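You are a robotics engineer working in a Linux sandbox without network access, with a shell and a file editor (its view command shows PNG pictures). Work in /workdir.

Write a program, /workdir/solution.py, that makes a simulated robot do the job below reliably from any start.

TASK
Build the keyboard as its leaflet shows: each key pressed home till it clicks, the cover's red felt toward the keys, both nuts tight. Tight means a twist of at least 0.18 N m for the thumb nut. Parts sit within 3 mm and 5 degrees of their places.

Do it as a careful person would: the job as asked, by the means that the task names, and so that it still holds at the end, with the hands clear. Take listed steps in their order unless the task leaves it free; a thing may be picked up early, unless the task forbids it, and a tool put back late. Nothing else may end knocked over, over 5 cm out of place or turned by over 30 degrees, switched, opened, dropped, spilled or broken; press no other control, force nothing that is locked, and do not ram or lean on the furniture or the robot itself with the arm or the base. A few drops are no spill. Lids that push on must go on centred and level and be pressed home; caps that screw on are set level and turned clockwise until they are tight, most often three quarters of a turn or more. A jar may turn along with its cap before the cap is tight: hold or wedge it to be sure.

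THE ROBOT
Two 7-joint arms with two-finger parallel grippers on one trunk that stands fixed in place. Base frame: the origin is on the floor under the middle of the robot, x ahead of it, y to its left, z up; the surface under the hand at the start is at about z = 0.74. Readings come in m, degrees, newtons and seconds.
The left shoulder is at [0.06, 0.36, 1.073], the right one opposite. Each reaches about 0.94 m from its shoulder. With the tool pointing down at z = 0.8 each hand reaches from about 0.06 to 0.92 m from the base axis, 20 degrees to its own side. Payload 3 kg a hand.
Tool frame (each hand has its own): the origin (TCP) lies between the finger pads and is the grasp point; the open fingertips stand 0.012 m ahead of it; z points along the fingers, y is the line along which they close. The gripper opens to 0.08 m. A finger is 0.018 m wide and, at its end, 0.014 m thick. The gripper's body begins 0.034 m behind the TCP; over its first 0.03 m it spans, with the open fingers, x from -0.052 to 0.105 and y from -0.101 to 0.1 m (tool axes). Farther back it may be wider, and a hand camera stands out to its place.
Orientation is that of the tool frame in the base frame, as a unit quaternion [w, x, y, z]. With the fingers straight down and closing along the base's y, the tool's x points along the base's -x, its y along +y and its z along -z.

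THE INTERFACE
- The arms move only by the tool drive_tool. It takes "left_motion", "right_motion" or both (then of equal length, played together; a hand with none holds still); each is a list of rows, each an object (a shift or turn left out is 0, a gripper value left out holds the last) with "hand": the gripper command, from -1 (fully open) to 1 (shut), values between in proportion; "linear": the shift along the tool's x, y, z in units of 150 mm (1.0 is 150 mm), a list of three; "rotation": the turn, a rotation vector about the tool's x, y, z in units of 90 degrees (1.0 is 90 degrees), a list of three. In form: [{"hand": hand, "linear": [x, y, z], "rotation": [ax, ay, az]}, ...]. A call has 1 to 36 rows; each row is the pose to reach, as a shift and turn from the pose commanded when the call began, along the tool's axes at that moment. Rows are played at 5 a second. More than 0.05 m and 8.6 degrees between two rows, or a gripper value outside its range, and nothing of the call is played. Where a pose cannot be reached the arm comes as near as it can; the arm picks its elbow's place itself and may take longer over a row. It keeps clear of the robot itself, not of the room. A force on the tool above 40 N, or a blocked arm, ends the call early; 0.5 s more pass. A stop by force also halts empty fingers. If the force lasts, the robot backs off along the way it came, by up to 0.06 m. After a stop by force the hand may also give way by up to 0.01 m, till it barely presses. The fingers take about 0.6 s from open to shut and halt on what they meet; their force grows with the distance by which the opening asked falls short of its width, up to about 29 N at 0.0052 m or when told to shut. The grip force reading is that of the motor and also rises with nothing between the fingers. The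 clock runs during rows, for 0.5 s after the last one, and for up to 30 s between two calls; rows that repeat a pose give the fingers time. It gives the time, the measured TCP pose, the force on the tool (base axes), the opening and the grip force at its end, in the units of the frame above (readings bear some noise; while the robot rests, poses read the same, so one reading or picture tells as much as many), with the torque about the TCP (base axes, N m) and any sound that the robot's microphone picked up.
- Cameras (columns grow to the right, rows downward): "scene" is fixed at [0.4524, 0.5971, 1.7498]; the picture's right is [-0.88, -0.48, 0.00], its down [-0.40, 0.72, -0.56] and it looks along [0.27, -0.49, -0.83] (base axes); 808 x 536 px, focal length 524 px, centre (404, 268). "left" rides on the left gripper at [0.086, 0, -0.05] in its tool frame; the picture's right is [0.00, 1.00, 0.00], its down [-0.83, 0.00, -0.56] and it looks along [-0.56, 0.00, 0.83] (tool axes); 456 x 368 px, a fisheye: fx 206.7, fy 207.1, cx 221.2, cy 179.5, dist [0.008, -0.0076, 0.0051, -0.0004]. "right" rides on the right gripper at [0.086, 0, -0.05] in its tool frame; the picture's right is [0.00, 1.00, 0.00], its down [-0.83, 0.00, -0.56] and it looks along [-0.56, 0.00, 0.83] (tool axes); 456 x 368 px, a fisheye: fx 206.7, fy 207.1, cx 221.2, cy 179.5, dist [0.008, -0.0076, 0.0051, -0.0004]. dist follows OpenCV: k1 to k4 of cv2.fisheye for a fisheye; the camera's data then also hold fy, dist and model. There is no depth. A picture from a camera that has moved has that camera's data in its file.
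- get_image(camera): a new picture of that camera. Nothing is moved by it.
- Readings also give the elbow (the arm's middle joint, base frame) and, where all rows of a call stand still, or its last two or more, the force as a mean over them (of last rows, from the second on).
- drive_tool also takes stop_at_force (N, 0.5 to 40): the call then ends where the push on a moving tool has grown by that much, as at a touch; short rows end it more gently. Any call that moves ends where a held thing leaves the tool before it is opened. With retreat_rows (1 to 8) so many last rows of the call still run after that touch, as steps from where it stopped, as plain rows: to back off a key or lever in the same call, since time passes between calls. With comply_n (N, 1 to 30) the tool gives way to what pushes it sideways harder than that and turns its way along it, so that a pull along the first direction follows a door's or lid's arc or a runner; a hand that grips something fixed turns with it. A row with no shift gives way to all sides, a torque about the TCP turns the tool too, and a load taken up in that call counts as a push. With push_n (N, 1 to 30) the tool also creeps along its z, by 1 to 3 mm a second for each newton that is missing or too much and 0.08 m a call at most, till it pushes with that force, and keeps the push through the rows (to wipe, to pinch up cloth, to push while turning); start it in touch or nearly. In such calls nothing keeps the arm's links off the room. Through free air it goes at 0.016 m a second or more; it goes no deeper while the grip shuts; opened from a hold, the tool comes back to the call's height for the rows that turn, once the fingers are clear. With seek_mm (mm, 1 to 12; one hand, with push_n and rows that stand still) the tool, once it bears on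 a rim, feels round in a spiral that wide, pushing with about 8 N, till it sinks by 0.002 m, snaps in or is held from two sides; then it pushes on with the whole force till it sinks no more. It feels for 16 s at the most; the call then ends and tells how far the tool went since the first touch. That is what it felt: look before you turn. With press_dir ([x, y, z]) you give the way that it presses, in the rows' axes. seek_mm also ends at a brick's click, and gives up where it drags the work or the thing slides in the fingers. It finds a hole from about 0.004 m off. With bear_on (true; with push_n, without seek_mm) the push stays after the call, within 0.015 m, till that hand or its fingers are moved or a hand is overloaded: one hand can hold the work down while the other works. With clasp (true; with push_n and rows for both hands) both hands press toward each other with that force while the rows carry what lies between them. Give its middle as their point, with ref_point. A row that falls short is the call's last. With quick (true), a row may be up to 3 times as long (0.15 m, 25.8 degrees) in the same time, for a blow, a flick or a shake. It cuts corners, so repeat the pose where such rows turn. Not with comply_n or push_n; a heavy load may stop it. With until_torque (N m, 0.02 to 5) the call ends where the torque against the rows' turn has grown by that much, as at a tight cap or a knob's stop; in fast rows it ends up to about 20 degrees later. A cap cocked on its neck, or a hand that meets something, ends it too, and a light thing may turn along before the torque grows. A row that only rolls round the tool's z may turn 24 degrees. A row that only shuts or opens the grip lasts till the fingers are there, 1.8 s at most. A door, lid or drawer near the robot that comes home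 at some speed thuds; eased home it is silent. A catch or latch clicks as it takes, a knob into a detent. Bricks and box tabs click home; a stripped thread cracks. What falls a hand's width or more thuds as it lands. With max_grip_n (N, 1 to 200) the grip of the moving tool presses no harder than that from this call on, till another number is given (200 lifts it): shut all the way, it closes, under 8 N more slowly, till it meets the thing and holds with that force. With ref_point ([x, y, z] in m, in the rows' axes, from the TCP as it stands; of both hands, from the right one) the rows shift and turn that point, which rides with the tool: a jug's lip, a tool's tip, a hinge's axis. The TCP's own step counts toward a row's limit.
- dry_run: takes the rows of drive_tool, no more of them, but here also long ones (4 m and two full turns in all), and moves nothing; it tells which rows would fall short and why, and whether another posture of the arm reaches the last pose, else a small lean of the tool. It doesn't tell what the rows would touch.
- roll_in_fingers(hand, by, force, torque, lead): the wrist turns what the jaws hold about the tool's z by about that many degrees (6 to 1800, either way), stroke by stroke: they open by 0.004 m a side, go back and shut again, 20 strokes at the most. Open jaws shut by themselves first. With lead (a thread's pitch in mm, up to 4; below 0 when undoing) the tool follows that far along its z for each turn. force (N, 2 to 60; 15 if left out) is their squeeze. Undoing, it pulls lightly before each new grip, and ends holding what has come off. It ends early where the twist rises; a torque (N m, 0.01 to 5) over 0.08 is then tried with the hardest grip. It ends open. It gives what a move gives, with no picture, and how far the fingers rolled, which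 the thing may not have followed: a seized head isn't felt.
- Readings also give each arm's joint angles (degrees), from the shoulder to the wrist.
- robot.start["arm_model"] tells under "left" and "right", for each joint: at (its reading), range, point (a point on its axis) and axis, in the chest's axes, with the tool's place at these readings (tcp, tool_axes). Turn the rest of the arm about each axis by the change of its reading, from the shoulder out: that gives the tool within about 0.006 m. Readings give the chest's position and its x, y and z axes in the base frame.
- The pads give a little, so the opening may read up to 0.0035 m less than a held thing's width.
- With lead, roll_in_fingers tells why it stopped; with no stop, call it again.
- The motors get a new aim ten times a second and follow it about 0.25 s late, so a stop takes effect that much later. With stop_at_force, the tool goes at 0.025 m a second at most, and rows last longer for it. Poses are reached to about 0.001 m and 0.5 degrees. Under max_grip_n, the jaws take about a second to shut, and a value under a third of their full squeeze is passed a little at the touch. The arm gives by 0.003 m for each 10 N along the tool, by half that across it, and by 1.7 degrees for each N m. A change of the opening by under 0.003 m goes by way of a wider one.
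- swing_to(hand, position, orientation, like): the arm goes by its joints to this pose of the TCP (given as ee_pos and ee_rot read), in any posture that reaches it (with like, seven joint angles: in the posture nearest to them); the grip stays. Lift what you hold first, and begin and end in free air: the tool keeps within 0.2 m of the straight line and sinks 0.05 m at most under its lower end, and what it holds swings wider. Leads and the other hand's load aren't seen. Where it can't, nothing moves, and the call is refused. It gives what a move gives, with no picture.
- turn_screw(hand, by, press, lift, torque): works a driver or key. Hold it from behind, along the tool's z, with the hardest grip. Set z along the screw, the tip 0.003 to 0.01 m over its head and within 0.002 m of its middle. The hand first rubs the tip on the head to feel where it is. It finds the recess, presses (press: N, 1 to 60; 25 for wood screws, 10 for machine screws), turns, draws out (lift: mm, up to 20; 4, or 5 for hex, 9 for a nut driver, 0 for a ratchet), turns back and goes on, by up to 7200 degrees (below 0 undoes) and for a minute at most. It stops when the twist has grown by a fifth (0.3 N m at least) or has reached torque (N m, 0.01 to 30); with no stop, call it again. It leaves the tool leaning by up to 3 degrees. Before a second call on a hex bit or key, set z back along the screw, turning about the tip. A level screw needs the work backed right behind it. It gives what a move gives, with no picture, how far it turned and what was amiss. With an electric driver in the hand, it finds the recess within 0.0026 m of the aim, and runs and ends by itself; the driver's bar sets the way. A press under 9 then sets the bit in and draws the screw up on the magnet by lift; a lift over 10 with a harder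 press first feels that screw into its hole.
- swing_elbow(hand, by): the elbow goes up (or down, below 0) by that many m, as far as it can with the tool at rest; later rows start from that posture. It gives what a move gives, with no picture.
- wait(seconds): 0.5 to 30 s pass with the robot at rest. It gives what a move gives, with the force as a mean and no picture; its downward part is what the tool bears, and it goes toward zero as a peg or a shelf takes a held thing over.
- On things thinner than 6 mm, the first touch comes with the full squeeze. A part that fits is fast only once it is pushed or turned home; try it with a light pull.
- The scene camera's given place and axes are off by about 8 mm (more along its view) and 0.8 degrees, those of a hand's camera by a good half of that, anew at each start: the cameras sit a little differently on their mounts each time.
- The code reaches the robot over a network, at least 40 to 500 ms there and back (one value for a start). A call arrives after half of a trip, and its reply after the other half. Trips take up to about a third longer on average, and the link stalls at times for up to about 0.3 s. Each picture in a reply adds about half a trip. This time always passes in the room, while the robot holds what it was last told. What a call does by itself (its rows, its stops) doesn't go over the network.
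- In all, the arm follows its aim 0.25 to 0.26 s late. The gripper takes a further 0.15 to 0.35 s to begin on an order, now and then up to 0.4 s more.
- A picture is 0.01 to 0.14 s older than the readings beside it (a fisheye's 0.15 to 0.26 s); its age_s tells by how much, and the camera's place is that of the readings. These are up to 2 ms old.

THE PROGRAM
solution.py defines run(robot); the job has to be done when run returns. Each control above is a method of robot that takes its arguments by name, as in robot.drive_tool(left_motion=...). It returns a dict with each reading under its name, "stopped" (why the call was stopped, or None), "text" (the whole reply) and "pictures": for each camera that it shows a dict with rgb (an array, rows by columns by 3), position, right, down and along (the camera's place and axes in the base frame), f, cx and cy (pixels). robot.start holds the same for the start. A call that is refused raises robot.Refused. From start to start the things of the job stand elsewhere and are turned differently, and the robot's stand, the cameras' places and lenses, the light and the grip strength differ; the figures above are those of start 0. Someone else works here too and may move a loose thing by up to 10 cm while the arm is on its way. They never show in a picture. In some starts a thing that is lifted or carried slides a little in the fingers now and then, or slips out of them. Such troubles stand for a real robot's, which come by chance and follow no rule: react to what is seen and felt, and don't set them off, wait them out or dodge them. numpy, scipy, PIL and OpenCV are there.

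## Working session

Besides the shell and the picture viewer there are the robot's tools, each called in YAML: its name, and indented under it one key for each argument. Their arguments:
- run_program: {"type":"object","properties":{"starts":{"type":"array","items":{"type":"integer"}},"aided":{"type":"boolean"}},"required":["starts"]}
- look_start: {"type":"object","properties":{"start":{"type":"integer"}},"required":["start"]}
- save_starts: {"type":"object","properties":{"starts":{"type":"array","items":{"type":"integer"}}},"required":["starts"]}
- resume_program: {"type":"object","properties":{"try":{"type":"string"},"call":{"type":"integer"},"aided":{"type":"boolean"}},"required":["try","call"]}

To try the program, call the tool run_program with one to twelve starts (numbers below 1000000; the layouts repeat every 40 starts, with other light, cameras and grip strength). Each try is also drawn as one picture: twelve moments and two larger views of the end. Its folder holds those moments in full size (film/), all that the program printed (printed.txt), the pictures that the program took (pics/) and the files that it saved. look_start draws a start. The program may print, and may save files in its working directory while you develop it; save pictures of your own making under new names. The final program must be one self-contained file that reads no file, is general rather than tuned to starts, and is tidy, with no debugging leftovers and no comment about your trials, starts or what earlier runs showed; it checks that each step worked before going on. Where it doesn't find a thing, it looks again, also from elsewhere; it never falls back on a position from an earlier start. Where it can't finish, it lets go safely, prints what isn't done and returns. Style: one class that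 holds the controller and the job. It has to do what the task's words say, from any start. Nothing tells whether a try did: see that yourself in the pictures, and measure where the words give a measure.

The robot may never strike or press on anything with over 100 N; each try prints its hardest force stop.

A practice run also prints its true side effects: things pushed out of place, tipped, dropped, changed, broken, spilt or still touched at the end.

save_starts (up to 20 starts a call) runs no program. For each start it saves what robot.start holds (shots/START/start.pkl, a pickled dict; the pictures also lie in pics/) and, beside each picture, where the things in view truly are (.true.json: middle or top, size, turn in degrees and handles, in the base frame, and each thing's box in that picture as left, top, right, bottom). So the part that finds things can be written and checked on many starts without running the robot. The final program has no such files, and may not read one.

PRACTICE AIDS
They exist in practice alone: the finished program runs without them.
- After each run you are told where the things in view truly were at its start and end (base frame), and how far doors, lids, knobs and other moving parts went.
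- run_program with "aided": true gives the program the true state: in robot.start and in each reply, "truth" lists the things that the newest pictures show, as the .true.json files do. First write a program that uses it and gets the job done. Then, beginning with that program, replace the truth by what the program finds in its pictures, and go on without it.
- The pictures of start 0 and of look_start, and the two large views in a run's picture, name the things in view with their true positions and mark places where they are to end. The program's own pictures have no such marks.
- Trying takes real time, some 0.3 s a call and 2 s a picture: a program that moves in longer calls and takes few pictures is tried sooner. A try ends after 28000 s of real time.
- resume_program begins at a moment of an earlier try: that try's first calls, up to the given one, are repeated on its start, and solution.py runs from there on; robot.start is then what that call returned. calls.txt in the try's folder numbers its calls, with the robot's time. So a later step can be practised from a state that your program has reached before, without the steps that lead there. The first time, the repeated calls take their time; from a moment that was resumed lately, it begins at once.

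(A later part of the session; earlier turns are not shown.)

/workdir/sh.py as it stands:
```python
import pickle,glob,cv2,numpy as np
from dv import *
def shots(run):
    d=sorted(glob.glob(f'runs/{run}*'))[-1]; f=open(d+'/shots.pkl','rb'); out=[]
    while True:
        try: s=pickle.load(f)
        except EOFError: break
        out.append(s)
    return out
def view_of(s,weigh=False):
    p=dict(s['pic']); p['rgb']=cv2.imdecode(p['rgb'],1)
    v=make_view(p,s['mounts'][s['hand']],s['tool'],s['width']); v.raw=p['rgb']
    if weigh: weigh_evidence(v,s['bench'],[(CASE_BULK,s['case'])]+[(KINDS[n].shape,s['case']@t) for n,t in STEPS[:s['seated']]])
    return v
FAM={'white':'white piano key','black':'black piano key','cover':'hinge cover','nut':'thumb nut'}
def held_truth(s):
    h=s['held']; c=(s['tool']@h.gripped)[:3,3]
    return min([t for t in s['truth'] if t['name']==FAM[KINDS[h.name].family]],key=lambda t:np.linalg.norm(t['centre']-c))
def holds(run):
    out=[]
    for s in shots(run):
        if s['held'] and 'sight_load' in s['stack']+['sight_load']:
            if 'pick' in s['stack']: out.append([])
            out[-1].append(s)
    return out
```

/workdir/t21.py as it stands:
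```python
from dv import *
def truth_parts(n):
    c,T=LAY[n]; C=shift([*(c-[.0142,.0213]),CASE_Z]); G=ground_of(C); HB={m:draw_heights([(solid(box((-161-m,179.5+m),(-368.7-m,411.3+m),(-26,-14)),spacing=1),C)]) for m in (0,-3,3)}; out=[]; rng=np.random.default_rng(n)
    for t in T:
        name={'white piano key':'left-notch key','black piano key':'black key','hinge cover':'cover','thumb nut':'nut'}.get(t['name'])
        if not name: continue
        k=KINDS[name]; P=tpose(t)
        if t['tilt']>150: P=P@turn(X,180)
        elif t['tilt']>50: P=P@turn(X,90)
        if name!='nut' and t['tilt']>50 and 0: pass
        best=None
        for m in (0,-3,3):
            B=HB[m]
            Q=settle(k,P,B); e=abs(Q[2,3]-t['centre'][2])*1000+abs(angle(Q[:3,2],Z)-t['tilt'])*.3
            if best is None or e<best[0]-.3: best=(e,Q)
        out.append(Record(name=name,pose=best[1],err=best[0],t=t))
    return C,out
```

View /workdir/v/a.png

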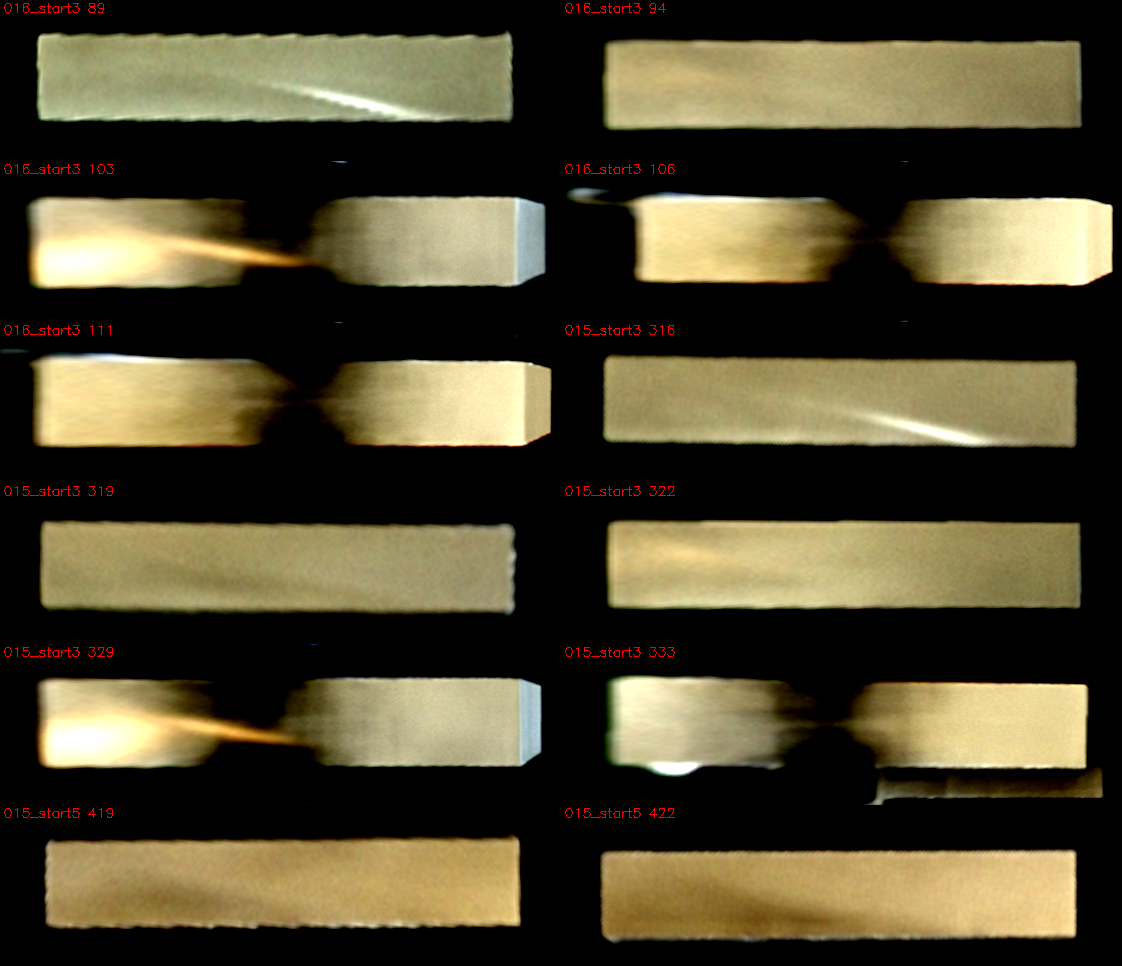

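```bash
cd /workdir; grep -E "TQ" runs/016_start3/log.txt | awk '{printf "%s %s%s%s | ", $4,$5,$6,$7} END {print ""}' | cut -c1-4200; W=150 ./lg 016_start3 461 700 a | grep -v TQ | sed -n '18,200p' | grep -E "until|max_grip|screw" | sed -E 's/\[[0-9. -]+ ([0-9.]+)\] yaw/z \1 yaw/; s/lean [0-9]+ //' | cut -c1-130 | head -50
```

```text
-16.3 [-0.09,0.11,0.11] | -17.9 [0.02,-0.05,0.06] | -19.5 [0.09,-0.1,0.06] | -21.0 [0.11,-0.1,0.03] | -22.4 [-0.12,0.01,0.06] | -23.8 [-0.16,0.04,0.05] | -25.4 [-0.11,0.09,0.09] | -26.8 [-0.13,0.08,0.15] | -28.2 [0.04,-0.02,0.08] | -30.1 [-0.16,0.05,0.1] | -31.4 [-0.1,-0.02,0.15] | -32.8 [-0.07,0.12,0.14] | -34.3 [-0.04,0.1,0.16] | -35.7 [-0.12,0.13,0.11] | -37.4 [-0.01,0.07,0.06] | -38.8 [-0.11,0.14,0.1] | -40.2 [0.04,-0.1,0.06] | -41.8 [0.08,-0.05,0.21] | -43.2 [0.0,0.11,0.14] | -44.9 [0.08,-0.14,0.09] | -46.3 [-0.12,0.17,0.17] | -47.6 [-0.12,0.12,0.17] | -49.3 [0.03,-0.02,0.01] | -50.9 [0.0,0.03,0.13] | -52.5 [0.05,-0.05,0.01] | -54.1 [-0.16,0.11,0.06] | -55.4 [-0.06,0.07,0.14] | -56.9 [0.04,0.08,0.01] | -58.4 [0.02,0.01,0.05] | -60.0 [0.13,-0.07,-0.05] | -61.6 [0.08,-0.05,-0.08] | -63.3 [-0.01,-0.08,-0.1] | -64.4 [-0.13,0.1,0.0] | -66.3 [-0.06,0.03,-0.12] | -67.4 [0.07,-0.09,-0.08] | -69.4 [0.1,-0.08,-0.09] | -70.6 [0.08,-0.04,-0.13] | -72.0 [0.14,-0.19,0.0] | -73.5 [-0.11,-0.1,0.13] | -74.8 [0.04,0.16,0.12] | -16.7 [-0.11,0.04,0.05] | -18.2 [0.2,0.03,-0.09] | -19.3 [-0.05,-0.02,0.0] | -21.2 [-0.21,0.03,-0.05] | -22.6 [0.01,-0.02,-0.11] | -24.2 [0.2,0.01,-0.16] | -25.9 [-0.17,0.04,-0.22] | -26.9 [-0.18,-0.01,0.07] | -28.2 [0.21,0.01,0.14] | -29.5 [0.08,-0.12,0.03] | -31.0 [-0.14,0.18,0.2] | -32.6 [0.12,-0.18,0.07] | -34.2 [-0.15,0.24,0.15] | -35.6 [0.07,-0.12,0.12] | -37.0 [-0.09,0.05,0.15] | -38.8 [0.09,0.0,0.25] | -40.0 [0.09,-0.04,0.31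] | 98.1 [0.05,-0.11,0.23] | 96.5 [0.05,0.14,0.12] | 95.2 [0.02,0.19,0.1] | 93.6 [-0.07,-0.18,0.19] | 92.3 [-0.06,0.11,0.0] | 90.6 [0.0,-0.14,0.23] | 89.2 [0.03,0.21,0.07] | 87.6 [-0.07,0.18,0.04] | 86.1 [-0.03,-0.11,0.11] | 84.7 [0.07,0.19,0.07] | 83.0 [-0.08,-0.11,0.16] | 81.7 [-0.03,0.08,0.04] | 80.3 [0.0,-0.06,0.14] | 78.4 [-0.07,-0.13,0.07] | 76.9 [-0.01,0.19,-0.01] | 75.2 [0.0,-0.06,0.1] | 74.0 [-0.02,0.01,0.07] | 72.3 [-0.1,-0.04,0.06] | 70.7 [0.05,0.22,-0.09] | 69.5 [-0.01,-0.01,0.02] | 67.7 [0.0,-0.13,-0.07] | 66.2 [-0.06,0.13,-0.04] | 64.8 [-0.02,-0.08,-0.08] | 63.3 [0.01,0.19,-0.12] | 61.8 [-0.05,-0.15,-0.22] | 60.0 [0.02,0.18,-0.19] | 58.9 [0.11,0.02,0.03] | 57.3 [0.1,-0.09,0.21] | 56.1 [-0.12,-0.16,-0.08] | 54.6 [0.09,-0.06,0.2] | 53.0 [-0.26,-0.1,0.26] | 51.7 [0.07,0.08,0.22] | 49.9 [-0.14,-0.03,0.27] | 48.7 [-0.27,-0.15,0.17] | 47.2 [-0.24,-0.11,0.27] | 45.8 [0.15,0.03,0.23] | 44.0 [-0.19,-0.02,0.26] | 42.9 [0.17,0.05,0.28] | 41.0 [-0.13,-0.07,0.28] | 39.8 [0.08,0.07,0.14] | 
 679.3 #479  r 1 ['max_grip_n'] z 756.1 yaw 111 F [-0.1, -0.5, 0.2] M -0.02 w 23.7 
 720.0 #509  r 1 ['max_grip_n'] z 768.2 yaw 101 F [-0.4, -0.3, -0.3] M 0.01 w 25.3 
 753.1 #532 screw_down [78 -70.5 34.5 0 0 0]
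 754.6 #533  r 1 ['max_grip_n'] z 815.4 yaw 0 F [0.4, 0.2, 0.2] M 0.01 w 23.7 
 755.4 #534  r 1 ['quick', 'until_torque'] z 815.4 yaw 0 F [0.3, 0.9, -1.2] M 0.04 w 23.7 
 763.9 #541  r 1 ['max_grip_n'] z 814.8 yaw 120 F [0.4, -0.1, 0.3] M 0.01 w 25.3 
 766.1 #542  r 8 ['quick', 'until_torque'] z 814.4 yaw 0 F [-4.2, -3.4, -0.2] M -0.01 w 25.4 
 775.1 #549  r 1 ['max_grip_n'] z 815.1 yaw 121 F [-3.0, -2.1, 0.1] M 0.01 w 25.4 
 777.3 #550  r 8 ['quick', 'until_torque'] z 814.3 yaw 0 F [-0.2, -0.1, -0.2] M 0.0 w 23.9 
 785.7 #557  r 1 ['max_grip_n'] z 814.8 yaw 120 F [-3.1, -2.3, 0.5] M 0.03 w 25.3 
 788.5 #558  r 8 ['quick', 'until_torque'] z 814.1 yaw 0 F [-2.3, -4.2, 0.1] M -0.03 w 25.2 
 797.3 #565  r 1 ['max_grip_n'] z 814.3 yaw 121 F [-0.4, -0.5, -0.2] M 0.01 w 25.4 
 799.5 #566  r 8 ['quick', 'until_torque'] z 814.1 yaw 0 F [-2.6, 2.5, 0.6] M 0.0 w 23.7 
 806.0 #571  r 1 ['max_grip_n'] z 814.1 yaw 120 F [-3.1, -2.4, 0.4] M 0.02 w 25.4 
 808.2 #572  r 8 ['quick', 'until_torque'] z 813.9 yaw 0 F [-0.6, 3.5, 0.3] M -0.01 w 25.4 
 812.8 #575  r 1 ['max_grip_n'] z 814.2 yaw 120 F [0.6, 0.2, 0.1] M -0.05 w 25.3 
 815.0 #576  r 8 ['quick', 'until_torque'] z 813.9 yaw 0 F [3.4, -0.1, 0.2] M -0.02 w 23.9 
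 821.9 #581  r 1 ['max_grip_n'] z 813.4 yaw 121 F [-0.3, 0.3, 0.7] M 0.01 w 25.4 
 824.6 #582  r 8 ['quick', 'until_torque'] z 813.1 yaw 0 F [2.7, -1.9, 0.1] M -0.02 w 25.1 
 833.1 #589  r 1 ['max_grip_n'] z 814.2 yaw 120 F [0.9, -0.1, -0.2] M -0.01 w 25.6 
 835.8 #590  r 8 ['quick', 'until_torque'] z 814 yaw 0 F [-0.7, 0.3, -0.1] M -0.02 w 24.7 
 842.4 #595  r 1 ['max_grip_n'] z 813 yaw 120 F [0.5, 0.3, 0.4] M 0.02 w 24.5 
 845.1 #596  r 8 ['quick', 'until_torque'] z 812.5 yaw -0 F [-3.0, -4.8, 0.3] M -0.01 w 23.8 
 852.0 #601  r 1 ['max_grip_n'] z 812.3 yaw 120 F [-2.9, -2.6, 1.6] M 0.01 w 25.2 
 854.2 #602  r 8 ['quick', 'until_torque'] z 811.8 yaw -0 F [-2.7, 1.0, 0.6] M -0.01 w 25.2 
 862.8 #609  r 1 ['max_grip_n'] z 811.7 yaw 120 F [-0.8, -1.8, 0.1] M 0.05 w 25.4 
 865.5 #610  r 8 ['quick', 'until_torque'] z 811.7 yaw -0 F [-2.4, -2.8, 0.6] M -0.02 w 23.6 
 871.4 #614  r 1 ['max_grip_n'] z 811.7 yaw 120 F [0.4, 0.5, -0.5] M 0.03 w 25.5 
 873.6 #615  r 8 ['quick', 'until_torque'] z 811.4 yaw -0 F [-0.3, 2.7, 0.5] M -0.03 w 25.5 
 883.0 #622  r 1 ['max_grip_n'] z 811.9 yaw 121 F [0.8, 0.6, -0.1] M 0.01 w 25.5 
 885.1 #623  r 8 ['quick', 'until_torque'] z 811.8 yaw 0 F [-3.3, -2.4, 0.3] M 0.01 w 25.6 
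 892.4 #628  r 1 ['max_grip_n'] z 811.6 yaw 120 F [-0.6, 0.7, -0.9] M 0.03 w 23.6 
 894.7 #629  r 8 ['quick', 'until_torque'] z 811.2 yaw -0 F [-3.5, -1.0, 1.3] M -0.04 w 23.6 
 902.3 #634  r 1 ['max_grip_n'] z 811.2 yaw 120 F [-1.8, 0.8, 1.3] M 0.03 w 25.5 
 904.5 #635  r 8 ['quick', 'until_torque'] z 811 yaw -0 F [-5.4, -0.2, 0.8] M 0.04 w 25.5 
 912.3 #639  r 1 ['max_grip_n'] z 809.9 yaw 120 F [-1.2, -1.4, 1.0] M -0.04 w 25.6 
 916.0 #640  r 8 ['quick', 'until_torque'] z 809.7 yaw -0 F [0.4, -0.1, -2.2] M 0.0 w 25.3 
 925.2 #647  r 1 ['max_grip_n'] z 809.7 yaw 120 F [1.4, -1.3, 0.4] M 0.04 w 24.3 
 928.2 #648  r 8 ['quick', 'until_torque'] z 809.5 yaw 0 F [0.1, -0.4, -1.6] M -0.03 w 23.8 
 935.5 #652  r 1 ['max_grip_n'] z 810 yaw 120 F [-2.2, -1.2, 0.2] M 0.03 w 25.2 
 937.7 #653  r 8 ['quick', 'until_torque'] z 809.5 yaw -0 F [-2.8, -2.2, 0.3] M 0.0 w 25.2 
```

```bash
cd /workdir; for r in runs/01[1-6]*; do echo "== $r picks $(grep -c ' pick <' $r/log.txt 2>/dev/null)"; grep -E -B3 "left the fingers" $r/log.txt | grep -v "^--" | sed -E 's/ +/ /g' | cut -c1-210; done 2>/dev/null; grep -h "SLID" runs/01[1-6]*/log.txt | sed -E 's/ +/ /g' | cut -c1-130
```

```text
== runs/011_start0 picks 0
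== runs/012_start3 picks 0
== runs/013_start3 picks 19
== runs/014_start3 picks 0
== runs/015_start3 picks 35
 1216.5 #828 lower_in [ 21.5 -47. 15. 0. 0. 0. ]
 1218.5 #829 . r 3 ['quick'] [ 739.4 -375.3 838.9] yaw 35 lean 0 F [0.0, -0.3, 0.3] M 0.02 w 9.7 
 1221.6 #830 . r 14 ['quick'] [685.2 -43.8 840. ] yaw 169 lean 1 F [-1.0, -0.5, 0.6] M 0.01 w 0.0 STOP stopped in row 13 (right hand): the held thing left the tool; the commanded pose is now the measured one
 1221.6 #830 SETBACK in lower_in: the black key left the fingers
 1221.6 #830 recover the black key left the fingers
 1791.4 #1235 set_down [ 601.6 -192.1 767. -0. -0. -120. ] [ 601.6 -192.1 767. 0. -0. -120. ]
 1794.5 #1236 . r 3 ['quick'] [672.4 -20.9 839.6] yaw -179 lean 0 F [0.5, 0.3, -0.2] M 0.0 w 9.4 
 1796.9 #1237 . r 12 ['quick'] [ 623.9 -147. 841.7] yaw 90 lean 0 F [-0.3, -0.9, 0.5] M -0.01 w 0.0 HEARD thud STOP stopped in row 9 (right hand): the held thing left the tool; the commanded pose is now the mea
 1796.9 #1237 SETBACK in set_down: the black key left the fingers
== runs/015_start5 picks 25
== runs/016_start3 picks 5
 682.0 #482 fit_held 0.81 [ 0.9 -0. -0.1 0. 0. 0. ] | d [ 0.5 -1.5 -0.5] yaw -21 tilt 0/0
 682.0 #482 lower_in [ 78. -70.5 34.5 0. 0. 0. ]
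 685.4 #483 . r 13 ['quick'] [722.9 -90.6 832.4] yaw 17 lean 1 F [-0.3, 2.8, 0.7] M 0.03 w 0.0 STOP stopped in row 9 (right hand): the held thing left the tool; the commanded pose is now the measured one
 685.4 #483 SETBACK in lower_in: the nut left the fingers
 685.4 #483 recover the nut left the fingers
 120.4 #77 fit_held SLID 0.64 [-0.1 0.1 0.6 -0. -0.3 -0.3] | d [0.8 0.2 0.2] yaw -0 tilt 0/0
 166.4 #108 fit_held SLID 0.67 [ 1.6 0. -3.3 -0. -6. 0. ] | d [-1.3 -0.6 -3.3] yaw 0 tilt 6/0
 174.9 #113 fit_held SLID 0.79 [ 2. -0. 2.4 -0. 1.7 -0.1] | d [2.9 1.8 0.7] yaw -0 tilt 2/3
 250.5 #167 fit_held SLID 0.73 [-0.5 0.3 1. -0.1 -0.6 -0.4] | d [ 0.7 -0. 1.8] yaw 0 tilt 1/0
 304.9 #203 fit_held SLID 0.77 [ 1.4 0. 0. 0. -0.6 0.2] | d [ 1.2 -0.5 1.6] yaw 0 tilt 1/0
 351.2 #234 fit_held SLID 0.79 [ 0. 0.2 0.8 -0.1 1. -0. ] | d [-0.1 -0.3 0.9] yaw 0 tilt 1/1
 450.0 #301 fit_held SLID 0.76 [-1.1 0.1 1.1 -0. 0.6 -0.4] | d [-0.2 0.4 0.2] yaw -0 tilt 1/0
 496.4 #333 fit_held SLID 0.76 [-0. -0.1 -1.3 0.1 0.6 0. ] | d [0.2 0.5 0.7] yaw 0 tilt 1/1
 543.4 #365 fit_held SLID 0.63 [-0.1 -3.6 -0.5 3.1 -0.2 -0.1] | d [ 2.7 1.4 -0.6] yaw 0 tilt 3/0
 580.8 #389 fit_held SLID 0.84 [-0.4 -0. -0.8 -0.1 0.6 -0.1] | d [ 0.5 0.3 -0.5] yaw 0 tilt 1/2
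 585.7 #392 fit_held SLID 0.52 [ 1.7 -0.7 0.9 0.1 -1.4 -1.3] | d [ 0.8 -0.3 -0.4] yaw -1 tilt 1/2
 590.5 #396 fit_held SLID 0.72 [ 3.7 0.2 1.9 -0. -1. 0.2] | d [ 5.2 -0.1 1.3] yaw -1 tilt 1/2
 595.7 #400 fit_held SLID 0.72 [-4.5 -0.3 -1.3 0.1 0.3 -0.3] | d [ 0. -1. 0.9] yaw -1 tilt 0/2
 600.3 #404 fit_held SLID 0.73 [ 0.7 -0.2 -0.4 0. 0.8 -0.2] | d [ 0.6 -1.1 -0.3] yaw -1 tilt 1/2
 605.2 #408 fit_held SLID 0.73 [ 1.3 0.3 1.4 0.2 -6.1 0.4] | d [ 2.9 -0.9 1.6] yaw -1 tilt 6/1
 610.7 #412 fit_held SLID 0.75 [-3. -0.4 -2.3 -0.1 7.2 -0.3] | d [-0.9 -1. -1. ] yaw -1 tilt 7/7
 623.7 #420 fit_held SLID 0.66 [-1.7 0.8 -0. 0. 0.1 1.3] | d [ 2.2 -0.3 -1.3] yaw -1 tilt 0/1
 661.8 #445 fit_held SLID 0.67 [ 0.6 -0.1 -0.5 -0.1 1.6 0.2] | d [-0.9 -0.1 -0.7] yaw 1 tilt 2/1
 669.0 #449 fit_held SLID 0.64 [ 2. -0. -1.7 -0.1 -1.9 0. ] | d [ 2.9 0.5 -1.9] yaw 0 tilt 2/2
 693.4 #467 fit_held SLID 0.71 [-0.7 0. -0.3 -0.1 -0.3 -0.1] | d [ 1.5 0.3 -3. ] yaw 0 tilt 1/0
 702.5 #473 fit_held SLID 0.77 [ 0.7 -0.1 0.7 -0.1 -2. 0.1] | d [ 2.5 1.5 -2.1] yaw -0 tilt 2/1
 730.9 #494 fit_held SLID 0.58 [ 0.6 0. -0.3 0.1 -1.2 -0.1] | d [ 1.1 -0.1 -0.5] yaw 0 tilt 1/3
 791.2 #533 fit_held SLID 0.41 [ 1. -0.4 0.3 -0. -0.6 -0.7] | d [ 1. -0.8 -0.2] yaw -1 tilt 1/2
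 796.3 #537 fit_held SLID 0.70 [ 0.4 -0. 0.9 -0. 0.2 -0.2] | d [ 1.4 -0.8 0.9] yaw -1 tilt 0/2
 801.3 #541 fit_held SLID 0.62 [ 0.2 -0.2 -0.6 0.1 -0.3 -0.2] | d [ 1.6 -0.6 0.9] yaw -1 tilt 0/2
 805.2 #544 fit_held SLID 0.69 [-0.6 -0.2 -0.4 0.1 0.3 -0.1] | d [ 0.6 -0.9 -0.3] yaw -1 tilt 1/2
 809.6 #547 fit_held SLID 0.65 [-1.4 -0.3 -1.3 0.1 1. -0.3] | d [-1.2 -1.4 -1.5] yaw -2 tilt 1/1
 826.6 #558 fit_held SLID 0.79 [-1.4 0.9 0.3 -0.1 -0. 1.4] | d [ 2. -0.1 -0.7] yaw -0 tilt 0/1
 863.3 #581 fit_held SLID 0.63 [ 0.2 0.1 1.8 0.1 -4.3 -0.2] | d [-0.2 0. 1.9] yaw -0 tilt 4/1
 870.0 #585 fit_held SLID 0.55 [ 0.4 0.2 -2.3 -0. 4.6 -0.3] | d [ 0.2 -0.1 -0.3] yaw 0 tilt 5/5
 880.0 #593 fit_held SLID 0.57 [ 5. -0.2 -2. 0. -0.8 0.5] | d [ 5. -0.6 -1.8] yaw -0 tilt 1/1
 885.1 #597 fit_held SLID 0.57 [ 1.1 -0.1 0.1 0. -5. 0.2] | d [ 6.1 -0.1 -2.8] yaw 0 tilt 5/1
 891.6 #602 fit_held SLID 0.63 [-4.1 0. -0.7 0.1 6.1 -0. ] | d [ 2.1 -0. -3.7] yaw 0 tilt 6/5
 904.7 #610 fit_held SLID 0.74 [-0.7 0. -1.1 0.1 4.4 -0.2] | d [-2.1 -0.4 -4.4] yaw -0 tilt 4/1
 938.5 #633 fit_held SLID 0.50 [ 0.7 0.1 0.1 0. -6. -0.2] | d [ 0.7 -0.7 0.4] yaw -0 tilt 6/2
 1001.7 #679 fit_held SLID 0.61 [ 5.3 -0.1 -2. -0. -0.6 0.3] | d [ 5.2 0.2 -1.7] yaw -0 tilt 1/1
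 1010.9 #686 fit_held SLID 0.63 [-3.4 0.2 -0.2 -0. 0. -0.3] | d [ 1.9 0.1 -2.6] yaw 0 tilt 0/1
 1076.0 #729 fit_held SLID 0.67 [-0. 4. -0.5 -7.9 0. -0. ] | d [ 4.8 -2.8 -1.6] yaw 1 tilt 8/0
 1114.6 #756 fit_held SLID 0.60 [-2.1 -0.3 -0.2 0.1 6.2 0.5] | d [-2.8 -0.3 0.2] yaw 1 tilt 6/3
 1116.8 #758 fit_held SLID 0.61 [ 4.1 0.1 -0.2 -0. -6.5 -0.3] | d [ 1.3 -0.2 -0.6] yaw -0 tilt 7/7
 1127.6 #766 fit_held SLID 0.70 [ 0.1 0.2 0.2 0. 0.1 -0.2] | d [ 2. -0. -0.9] yaw 0 tilt 1/3
 1174.8 #800 fit_held SLID 0.79 [ 2.3 -0. -0.5 0.1 -1.1 0.1] | d [2.1 0.3 0. ] yaw -0 tilt 1/1
 1216.5 #828 fit_held SLID 0.66 [-1.8 0.2 -0.7 0.1 1.1 0.5] | d [ 1.6 1. -0.2] yaw 0 tilt 1/1
 1249.2 #852 fit_held SLID 0.83 [-0.5 -0.3 -0.7 -0. 1. -0.4] | d [-0.2 -0. -0.8] yaw -1 tilt 1/2
 1253.3 #855 fit_held SLID 0.72 [ 0.2 -0.6 0.4 0.1 -0.1 -0.9] | d [ 0.4 -0.1 0.2] yaw -2 tilt 0/2
 1312.2 #899 fit_held SLID 0.80 [-0.6 -0.3 -0.5 -0.1 0.7 -0.3] | d [ 0.2 -0.1 -0.3] yaw -1 tilt 1/2
 1316.5 #902 fit_held SLID 0.80 [ 7.1 -0.4 1.5 0.2 -7.7 -0.5] | d [ 7.1 -0.1 1.1] yaw -0 tilt 8/1
 1319.0 #904 fit_held SLID 0.75 [-6.5 -0.5 -0.2 -0. 6. -0.4] | d [ 0.1 -0.7 -0.4] yaw -1 tilt 6/7
 1329.6 #912 fit_held SLID 0.78 [-1.1 -0.2 -1.3 -0. 0.7 -0.2] | d [-0.7 -0.5 -0.9] yaw -1 tilt 1/2
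 1348.5 #925 fit_held SLID 0.76 [-0.3 0.8 -0.3 -0.1 1.3 1. ] | d [-0.4 1.3 -1.7] yaw -0 tilt 2/1
 1376.2 #946 fit_held SLID 0.71 [-0.1 -0.2 -1.6 0. 0.9 -0.1] | d [-0.4 0.2 -0.1] yaw -0 tilt 1/0
 1380.7 #949 fit_held SLID 0.61 [ 0.6 -0.7 0.7 0.1 -0.1 -1.1] | d [ 0.2 -0.2 0.8] yaw -1 tilt 0/1
 1409.7 #970 fit_held SLID 0.76 [-0.7 0.7 -0.7 -0.1 0.8 1. ] | d [ 0.2 0.1 -0.2] yaw -0 tilt 1/0
 1439.5 #993 fit_held SLID 0.81 [-0.5 -0.4 -0.9 -0. 0.8 -0.5] | d [ 0.4 0.4 -0.8] yaw -0 tilt 1/2
 1444.1 #996 fit_held SLID 0.59 [-1.4 -0.6 0.1 0.1 5.1 -0.9] | d [-1.3 -0.9 1.3] yaw -1 tilt 5/1
 1453.9 #1004 fit_held SLID 0.75 [ 3.8 0.4 0.9 0.2 -7. 0.3] | d [ 2.2 -0.1 2.4] yaw -1 tilt 7/5
 1473.0 #1017 fit_held SLID 0.35 [-13.8 0.1 -0.6 -0.1 6.3 0.3] | d [ 4.3 10.6 1.3] yaw -1 tilt 6/3
 1503.6 #1039 fit_held SLID 0.74 [-10.2 0.2 -0.3 0.1 -0.7 -0.2] | d [ 0.9 -0.2 -0.5] yaw -180 tilt 1/4
 1507.7 #1042 fit_held SLID 0.66 [ 1.8 0.2 -1.4 0. 0.3 -0.1] | d [ 2.5 -0.5 -1.4] yaw -180 tilt 0/4
 1512.6 #1046 fit_held SLID 0.71 [ 0.2 -0.1 -0.8 0.1 1.1 0.2] | d [ 2.5 -0.3 -2.4] yaw -180 tilt 1/4
 1559.8 #1067 fit_held SLID 0.80 [-1.4 -0.5 0.6 0.1 -1.5 0.7] | d [ 0.4 0.9 -1.3] yaw -180 tilt 2/2
 1597.8 #1093 fit_held SLID 0.49 [ 1.2 -0.9 0.4 0.2 -0.8 -1.3] | d [ 1. -0.1 0.5] yaw -1 tilt 1/2
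 1629.3 #1116 fit_held SLID 0.77 [-1.5 0.5 -1.3 -0.1 1.1 0.8] | d [-0.3 0. -1.1] yaw -0 tilt 1/1
 1656.6 #1137 fit_held SLID 0.79 [-0.2 -0.1 -0.9 -0.1 0.4 -0. ] | d [-0.2 0.4 -0.5] yaw -0 tilt 0/2
 1661.0 #1140 fit_held SLID 0.79 [ 4.2 -0.6 1.3 0.1 -7.8 -0.7] | d [4.4 0.1 0. ] yaw -0 tilt 8/2
 1669.2 #1146 fit_held SLID 0.76 [-4.4 -0.6 -0.2 -0. 6.9 -0.8] | d [ 0.1 -1.1 -0.9] yaw -2 tilt 7/8
 1692.4 #1162 fit_held SLID 0.78 [-0.3 0.8 -0.3 -0.1 1.7 1.1] | d [-0.1 0.5 -1. ] yaw -1 tilt 2/1
 1724.3 #1186 fit_held SLID 0.76 [ 6.4 -0.5 2.3 0.1 -7.8 -0.7] | d [ 6.1 -0.2 2.6] yaw -0 tilt 8/2
 1726.9 #1188 fit_held SLID 0.66 [-6.4 -0.6 -1.8 0. 7.5 -0.8] | d [-0.1 -0.4 -0.6] yaw -2 tilt 7/8
 1754.1 #1207 fit_held SLID 0.75 [-0.8 0.7 -0.4 -0. 1.1 0.9] | d [-0.3 0. -0.4] yaw -1 tilt 1/2
 1788.9 #1233 fit_held SLID 0.79 [ 4.4 -0.5 3.5 0.1 0.4 -0.7] | d [4.7 0.1 3.2] yaw -0 tilt 1/1
 1822.5 #1256 fit_held SLID 0.65 [-1.6 -0.4 -1.4 0. 1. -0.6] | d [ 0.8 1.2 -1.3] yaw -1 tilt 1/4
 1826.7 #1259 fit_held SLID 0.62 [ 0.7 -0.7 0.5 0.2 -1.2 -1. ] | d [-0.5 -0.3 -1. ] yaw -2 tilt 1/3
 1836.6 #1266 fit_held SLID 0.70 [ 1.6 0. 1.5 0.1 -1.6 -0.1] | d [ 1.7 -0.8 0.4] yaw -2 tilt 2/3
 1841.4 #1270 fit_held SLID 0.78 [-1.2 -0. -0.7 -0. 1.5 -0. ] | d [-0. -0.4 -0.6] yaw -2 tilt 2/4
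 1846.9 #1274 fit_held SLID 0.74 [ 0. 0.2 1.1 -0.1 0.8 0.1] | d [ 0.2 -1. 0.9] yaw -1 tilt 1/3
 1851.0 #1277 fit_held SLID 0.75 [ 6.6 0.5 1.3 0.2 -5.9 0.5] | d [ 7.1 -0.5 1.7] yaw -1 tilt 6/3
 1859.4 #1282 fit_held SLID 0.80 [-8.1 0.5 -4.2 -0.2 6.7 1. ] | d [ 0.8 0.4 -0. ] yaw -0 tilt 7/6
 1893.8 #1305 fit_held SLID 0.52 [ 3.1 -0.7 0.4 0.2 -5.1 -1. ] | d [3.6 0.2 0.7] yaw -1 tilt 5/4
 1907.0 #1316 fit_held SLID 0.77 [-3.9 -0.5 -0.6 -0.1 5.4 -0.6] | d [-1.1 -0.2 -0.6] yaw -2 tilt 6/6
 1921.9 #1326 fit_held SLID 0.72 [-0.2 0.6 0.7 -0.1 3.4 0.8] | d [-0.3 1. -0.1] yaw -1 tilt 3/3
 1957.0 #1353 fit_held SLID 0.44 [ 1. -0.6 0.2 0. -1.2 -1.2] | d [ 1.2 -0.7 0.3] yaw -1 tilt 1/0
 1961.9 #1357 fit_held SLID 0.77 [-1.2 -0.3 -0.5 0.1 0.7 -0.3] | d [ 0.4 -0.5 -0.2] yaw -2 tilt 1/1
 1965.9 #1360 fit_held SLID 0.75 [ 0.1 0.2 2. -0.1 2.3 0. ] | d [ 0. -0.6 1.6] yaw -2 tilt 3/1
 1973.5 #1364 fit_held SLID 0.82 [-1.4 0.7 -2.5 -0.1 -0.6 1.1] | d [ 0.8 1.1 -0.8] yaw -1 tilt 1/2
 2010.1 #1389 fit_held SLID 0.52 [ 5.6 -0.6 1.2 0.1 -7.6 -1. ] | d [ 5.9 -0.4 0.8] yaw -1 tilt 8/2
 2020.2 #1397 fit_held SLID 0.57 [-6.3 -0.5 -1.3 -0.1 7.2 -0.7] | d [-0.8 -1.1 -1.1] yaw -2 tilt 7/8
 2025.7 #1401 fit_held SLID 0.74 [ 6.4 0.5 2.6 0.1 -3.4 0.4] | d [ 5.7 -0.1 1.6] yaw -1 tilt 3/3
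 2030.8 #1405 fit_held SLID 0.74 [-5.1 -0.3 -0.1 -0.1 4.5 -0.3] | d [ 1.4 -0.7 1.4] yaw -2 tilt 5/5
 2041.9 #1412 fit_held SLID 0.71 [-1.1 0.7 -1.6 -0. 0.7 1. ] | d [ 0.5 -0.1 0. ] yaw -1 tilt 1/3
 2076.6 #1435 fit_held SLID 0.71 [ 4.1 -0.8 0.8 0.2 -6. -1.1] | d [ 4.1 -0.4 0.5] yaw -1 tilt 6/2
 2084.3 #1441 fit_held SLID 0.79 [-4.2 -0.4 -1. -0.1 5.9 -0.5] | d [ 0.3 -0.3 -0.2] yaw -1 tilt 6/6
 2107.8 #1457 fit_held SLID 0.76 [ 0.2 0.6 0.2 -0. 0.5 0.9] | d [-0.4 0.1 -0.6] yaw -1 tilt 1/2
 170.6 #103 fit_held SLID 0.71 [-6.1 -0.1 1.1 -0. -0.5 0.2] | d [-1. -0.8 -0.3] yaw 1 tilt 1/1
 179.1 #108 fit_held SLID 0.80 [ 0.1 -0. -3.1 0. 4.6 0.1] | d [ 1.1 0.2 -0.2] yaw 1 tilt 5/5
 208.8 #129 fit_held SLID 0.78 [-1.2 -0.3 1.2 0.1 0.3 0.4] | d [0.7 0.6 0.3] yaw 0 tilt 0/0
 253.1 #158 fit_held SLID 0.82 [-0.8 -0.1 -0.2 0.1 0. 0.2] | d [ 0.9 -0.2 0.3] yaw -0 tilt 6/6
 387.1 #251 fit_held SLID 0.77 [-0.1 -0.1 1.1 0. 0.7 0.1] | d [-0.7 0.5 0.8] yaw -1 tilt 7/8
 434.9 #283 fit_held SLID 0.73 [ 2.5 -0.3 0. -0. -0.1 -0.4] | d [ 1.2 2.3 -1. ] yaw -90 tilt 90/90
 440.6 #286 fit_held SLID 0.78 [-3.2 -0.8 0. 0. -0.1 0.2] | d [ 0.1 -0.2 -0.8] yaw 149 tilt 90/90
 472.2 #307 fit_held SLID 0.62 [ 0.8 -0.1 1.8 -0.1 0.1 -0.2] | d [ 0.7 -0.3 0.9] yaw 36 tilt 90/90
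 479.3 #311 fit_held SLID 0.68 [ 1.4 0. 0.7 -0. 0.9 -0. ] | d [1.8 0.4 1.3] yaw -0 tilt 1/2
 525.0 #344 fit_held SLID 0.84 [ 0.5 0.2 2.2 -0. -1.5 0.2] | d [1.2 0.5 2.1] yaw -0 tilt 1/0
 558.9 #369 fit_held SLID 0.78 [ 0.3 -0.1 2.3 0.1 -1.4 -0.1] | d [-0.1 -0.3 1.7] yaw 0 tilt 1/1
 700.4 #463 fit_held SLID 0.70 [ 0.6 -0.2 0.9 0.1 0.3 0.4] | d [-0.6 -0.7 0.4] yaw -0 tilt 0/0
 750.8 #494 fit_held SLID 0.82 [ 1.2 0.1 -0.8 -0. 0.4 0.1] | d [-0.3 0.2 -0.8] yaw 1 tilt 0/0
 829.5 #547 fit_held SLID 0.73 [-1.5 0.4 -0.8 -0.1 0.3 0.6] | d [ 1.4 -2. -1.2] yaw -0 tilt 0/2
 859.2 #569 fit_held SLID 0.28 [ 0.8 0.3 -0.3 0.1 -0.9 -0.6] | d [-1.7 -0.4 -1.2] yaw -0 tilt 1/3
 865.0 #572 fit_held SLID 0.35 [-11.8 -0.8 0.7 0.4 -6.4 1. ] | d [-10.9 -0. 0.2] yaw 1 tilt 6/3
 867.2 #574 fit_held SLID 0.67 [ 3.9 -0.3 -1.6 0.1 -6.7 0.3] | d [-6.4 0.2 -0.4] yaw 1 tilt 7/8
 875.6 #582 fit_held SLID 0.61 [ 6.8 0.4 1.4 -0.1 5.9 -0.8] | d [-1.4 -0.4 0.7] yaw 0 tilt 5/7
 912.2 #607 fit_held SLID 0.74 [ 0.6 -0.5 -0.1 0.1 1.2 -0.8] | d [-1. -0.4 -0.4] yaw -1 tilt 1/1
 918.0 #611 fit_held SLID 0.64 [-0.5 -0.6 0.5 0.1 -4.9 -0.9] | d [ 0.5 -1.2 -0.1] yaw -2 tilt 5/2
 920.5 #613 fit_held SLID 0.78 [-1.5 -0.2 -0.7 -0. 3.1 0. ] | d [-0.9 -1. -0.3] yaw -2 tilt 3/4
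 925.9 #617 fit_held SLID 0.79 [ 0.7 0. 1. 0.1 -0.3 0.3] | d [-0.2 -0.9 0.5] yaw -2 tilt 1/1
 931.1 #621 fit_held SLID 0.84 [-1.2 -0.1 -1.2 0.1 0.7 0.2] | d [-1. -1.8 -1.1] yaw -2 tilt 1/1
 976.2 #652 fit_held SLID 0.78 [ 0.7 -0.3 0.2 -0.1 -1.1 0.6] | d [-0.7 -0.6 -0.1] yaw 0 tilt 1/1
 987.0 #660 fit_held SLID 0.75 [ 0.2 -0.2 -1.3 -0.1 1.2 0.3] | d [-0. -0.6 -1.3] yaw 1 tilt 1/2
 1014.7 #678 fit_held SLID 0.20 [-0.5 0.3 2. -0.1 -2.8 -0.3] | d [ 0. -0.2 1.3] yaw 0 tilt 3/0
 1046.8 #698 fit_held SLID 0.84 [ 0.9 0. 0.1 -0.2 0.9 -0.4] | d [-0.5 0.2 0.1] yaw -1 tilt 1/1
 1098.8 #733 fit_held SLID 0.66 [ 1.6 -0.2 -1.3 -0. 0.1 0.3] | d [ 0.2 -0.6 -1.1] yaw 1 tilt 0/0
 1118.2 #747 fit_held SLID 0.70 [ 0.6 -0.2 -0.8 0.1 0.6 0.4] | d [ 1. -0.3 -1.9] yaw 1 tilt 1/0
 1173.2 #779 fit_held SLID 0.71 [-0.1 -0.9 -1. 0.4 -0. -0.3] | d [ 0.1 0.5 -2.1] yaw 0 tilt 10/19
 1259.8 #830 fit_held SLID 0.65 [ 1.2 0. -0.3 0. 1.8 0. ] | d [ 0.2 1.1 -0.4] yaw 3 tilt 2/0
 1477.5 #964 fit_held SLID 0.73 [-0.4 0. 0.4 0. -0.2 0. ] | d [-1.1 0.5 -0.3] yaw -69 tilt 0/0
```

```bash
cd /workdir; W=190 ./lg 015_start3 830 850 | head -14; grep -n "found" runs/015_start3/log.txt | sed -n '17,30p' | sed -E 's/ +/ /g' | cut -c1-200
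```

```text
 1221.6 #830  r 14 q [685.2 -43.8 840] yaw 169 lean 1 F [-1.0, -0.5, 0.6] M 0.01 w 0.0 STOP row 13 (right hand): the held thing left the tool; the commanded pose is now the measured one
 1221.6 #830 SETBACK in lower_in: the black key left the fingers
 1221.6 #830 recover the black key left the fingers
 1221.6 #830 look_for_missing 
 1225.0 #834 inspect <black key [712.2 -199.5 767 0 0 -72.2] sc 0.69 b 0.57 in 0.54 ar 0.14 riv | d [1.2 0.5 0] yaw 1 tilt 0/0>
 1233.6 #840 inspect = None <black key [711.6 -200.3 767.1 0 0 -73.1] sc 0.80 b 0.57 in 0.89 ar 0.14 riv | d [0.6 -0.3 0.1] yaw -0 tilt 0/0> 
 1233.6 #841 choose_move = <move right [710.5 -196.4 789] yaw 107 lean 0 op 27 tw 0 n 1 cost 1.2 -> [679.1 -18.8 803] yaw -180 lean 0> 
 1233.6 #841 pick <black key [711.6 -200.3 767.1 0 0 -73.1] sc 0.80 b 0.57 in 0.89 ar 0.14 riv | d [0.6 -0.3 0.1] yaw -0 tilt 0/0> <move right [710.5 -196.4 789] yaw 107 lean 0 op 27 tw 0 n 
 1237.1 #843 confirm = [0.7 2.5 0 0 0 -0.2] 
1103: 1225.0 #834 found <black key [ 712.2 -199.5 767. 0. 0. -72.2] sc 0.69 b 0.57 in 0.54 ar 0.14 riv | d [1.2 0.5 0. ] yaw 1 tilt 0/0>
1696: 1796.9 #1237 recover no black key was found
1701: 1800.7 #1241 found <black key [ 625.8 -125.3 757.9 -62.5 -79. 79. ] sc 0.53 b 0.39 in 0.76 ar 0.32 riv | d [-5.2 6.7 -9.1] yaw -180 tilt 90/0>
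```

```bash
cd /workdir; wc -l mock.py; cut -c1-220 mock.py | head -70; cat dv.py | head -20
```

```text
73 mock.py
import sys,os,importlib.util
from t21 import *
n=int(sys.argv[1]); rng=np.random.default_rng(n); PD=float(sys.argv[2]) if len(sys.argv)>2 else 0
C,parts=truth_parts(n); wn=list(rng.permutation([k for k,_ in STEPS[:8]])); G=draw_heights([(BOARD,C),(solid(*CASE_PIECES,spacing=1),C)])
for p in parts:
    if 'notch' in p.name: p.name=str(wn.pop()); p.pose=settle(KINDS[p.name],p.pose,G,(.03,.006))
PIC=pickle.load(open('shots/0/start.pkl','rb'))['pictures']['left']
S=lambda *a:solid(*a,spacing=.01)
STATIC=[(S(box((-400,300),(-560,600),(-60,-26))),(60,90,65)),(BOARD,(110,110,120)),(STAND,(150,120,80)),(S(*CASE_PIECES[:3]),(120,35,35)),(S(box((-60,61.8),(-95.5,95.5),(-3,-.2)),*CASE_PIECES[3:],box((-60.8,89.5),(99,147
HOLE=S(drum(0,0,2.8,(-.15,.15),sides=8))
class R:
    class Refused(Exception): pass
    def __init__(s):
        s.T={'left':shift([.41,.04,1.055])@POINTING_DOWN,'right':shift([.47,-.28,1.085])@POINTING_DOWN}; s.w={'left':.08,'right':.08}; s.held={}; s.t=0; s.start=s.st()
    def st(s,stopped=None):
        d=dict(time_s=s.t,stopped=stopped)
        for h in SIDE: q=Rotation.from_matrix(s.T[h][:3,:3]).as_quat(); d.update({h+'_ee_pos':list(s.T[h][:3,3]),h+'_ee_rot':[q[3],*q[:3]],h+'_width':s.w[h],h+'_wrist_force':[0,0,0],h+'_mean force':[0,0,0],h+'_moment':[0
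        return d
    def dry_run(s,**k): return {}
    def wait(s,**k): return s.st()
    def drop(s,h):
        p,_=s.held.pop(h)
        for k,seat in STEPS:
            if k==p.name and np.linalg.norm((p.pose-C@seat)[:2,3])<.002:
                if k!='nut': p.pose=C@seat
                return
        p.pose=settle(KINDS[p.name],p.pose,G)
    def drive_tool(s,**k):
        h='left' if 'left_motion' in k else 'right'; T0=s.T[h]; rows=k[h+'_motion']; assert len(rows)<=36; last=T0; s.t+=.5
        for r in rows:
            T=T0@shift(np.array(r.get('linear',[0,0,0]))*.15)@turn(np.array(r.get('rotation',[0,0,0]))*90); m=3 if k.get('quick') else 1; s.t+=.2
            assert gap(T,last)[0]<.05*m and gap(T,last)[1]<8.6*m,gap(T,last)
            if 'stop_at_force' in k:
                tips=hand_points(T[None],s.w[h])[0][0]; H=draw_heights([(KINDS[p.name].shape,p.pose) for p in parts if gap(p.pose,T)[0]<.12 and p is not s.held.get(h,[0])[0]])
                if h in s.held: tips=carry(T@s.held[h][1],KINDS[s.held[h][0].name].shape.corners); H=G*0
                if s.w[h]==0 or h in s.held:
                    if T[2,3]<last[2,3]-1e-4 and (tips[:,2]-np.maximum(height_at(H,tips),np.minimum(height_at(G,tips),.7658))).min()<-.0007: return s.st('force')
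                if abs(T[2,3]-last[2,3])<1e-4 and h not in s.held:
                    for p in parts:
                        if gap(p.pose,T)[0]<.12 and room_from(KINDS[p.name].shape,p.pose,T[None],s.w[h])[0]<0: p.pose=shift((T-last)[:3,3])@p.pose
            if 'until_torque' in k and h in s.held:
                p=s.held[h][0]; p.turned=getattr(p,'turned',0)+gap(T,last)[1]
                if p.turned>1900: return s.st('torque')
            s.T[h]=last=T
            if h in s.held:
                s.held[h][0].pose=T@s.held[h][1]
                if rng.random()<PD and T[2,3]>.8 and 'until_torque' not in k: s.drop(h); s.w[h]=0; return s.st('left')
            if 'hand' in r:
                w=(1-r['hand'])*.04
                if h in s.held:
                    if w>s.w[h]: s.drop(h); s.w[h]=w
                    continue
                for p in parts if w<s.w[h] else ():
                    sh=KINDS[p.name].shape; ray=box((-8,0,8),np.arange(-40,40,.2),(0,5,8,11)); L=inverse(T)@p.pose; hit=ray[contains(sh,carry(inverse(L),ray))&(abs(ray[:,1])<s.w[h]/2)]
                    if len(hit):
                        if p.name!='nut':
                            a=np.argmax(abs(L[1,1:3]))+1 if abs(L[1,0])<.95 else 0; L=turn_onto(L[:3,a]*np.sign(L[1,a]),Y)@L; hit=ray[contains(sh,carry(inverse(L),ray))]
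                        w=np.ptp(hit[:,1]); s.held[h]=(p,shift(-(hit[:,1].min()+w/2)*Y)@L); p.pose=T@s.held[h][1]; break
                s.w[h]=w
        return s.st()
    def get_image(s,camera):
        P=s.T[camera]@shift(EYE); P[:3,:3]=P[:3,:3]@np.array([[0,1,0],[-.829,0,-.559],[-.559,0,.829]]).T; pic=dict(PIC,position=P[:3,3],right=P[:3,0],down=P[:3,1],along=P[:3,2])
        v=Record(focal=np.array([pic['f'],pic['fy']]),dist=pic['dist'],centre=np.array([pic['cx'],pic['cy']]),pose=camera_pose(pic)); D=rays(v,np.dstack(np.meshgrid(np.arange(456),np.arange(368)))); Zb=np.full((368,456),
        items=[(a,C,c) for a,c in STATIC]+[(KINDS[p.name].shape,p.pose,(200,195,180) if KINDS[p.name].shade=='light' else (45,45,48)) for p in parts]+[(HOLE,p.pose@shift(q),(10,10,10)) for p in parts for q,_ in KINDS[p.n
        for sh,T,c in items:
            u=project(v,carry(T,np.vstack([sh.points,sh.corners]))); (l,t),(r,b)=np.clip(u.min(0)-2,0,460).astype(int),np.clip(u.max(0)+3,0,460).astype(int)
            if c in((60,90,65),(110,110,120)): l,t,r,b=0,0,456,368
            d=(D[t:b,l:r]@T[:3,:3]).astype(np.float32); e=carry(inverse(T),P[:3,3])
            for pl in np.split(sh.planes,sh.starts[1:]) if d.size else ():
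                nd=d@pl[:,:3].T.astype(np.float32); tt=-(pl[:,:3]@e+pl[:,3]).astype(np.float32)/(nd+1e-9); en=np.where(nd<0,tt,-9); k=en.argmax(2); en=en.max(2); ok=(en<np.where(nd>=0,tt,9).min(2))&(en>0)&(en<Zb[t:b,l:r]
from core import *
import pickle,json,glob,time,sys
np.set_printoptions(precision=2,suppress=True,linewidth=160)
def tool_of(st,h):
    q=st[h+'_ee_rot']; T=shift(st[h+'_ee_pos']); T[:3,:3]=Rotation.from_quat([*q[1:],q[0]]).as_matrix(); return T
def mount_of(d): return shift(d[:3])@turn(np.degrees(d[3:6]))
def mk(s,mount=None):
    h,st,pic=s[:3]; v=make_view(pic,np.eye(4) if mount is None else mount[h],tool_of(st,h),st[h+'_width']); v.hand=h; v.truth=s[3]; v.tag=s[4]; return v
def load(run):
    S=pickle.load(open(f'/workdir/runs/{run}/shots.pkl','rb')); return S
def save(n,im,f=1):
    im=np.clip(im,0,255).astype(np.uint8)
    if f!=1: im=cv2.resize(im,None,fx=f,fy=f,interpolation=cv2.INTER_CUBIC)
    cv2.imwrite(f'/workdir/v/{n}.png',im[:,:,::-1] if im.ndim==3 else im)
def draw(v,items,f=2,crop=None,gamma=.7,mask=False,text=None):
    im=255*(np.clip(v.rgb,0,255)/255)**gamma
    if mask: im=im*(0.6+0.4*cv2.resize(v.free,im.shape[1::-1]))[...,None]
    im=np.clip(cv2.resize(im,None,fx=f,fy=f,interpolation=cv2.INTER_CUBIC),0,255).astype(np.uint8)
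    for k,(shape,pose,*bl) in enumerate(items):
        e=visible_edges(v,shape,pose,*bl)
```

```bash
cd /workdir; export OMP_NUM_THREADS=1 OPENBLAS_NUM_THREADS=1; python3 - <<'E'
from sh import *
S=shots('015_start3')+shots('015_start5'); ims=[]
pick=[S[3]]+[s for s in S[:400] if s['n'] in (831,832,833,834,1238,1239,1240,1241)][:3]
pick+=[s for s in shots('015_start5') if s['n']>940][:1]+[s for s in shots('015_start5') if 755<s['n']<790][-2:-1]
for s in pick: ims.append(view_of(s).raw)
while len(ims)<6: ims.append(ims[0]*0)
cv2.imwrite('v/a.png',np.vstack([np.hstack(ims[:3]),np.hstack(ims[3:6])])[...,::-1]); print([s['n'] for s in pick])
E
```

```text
[9, 834, 1241, 951, 779]
```

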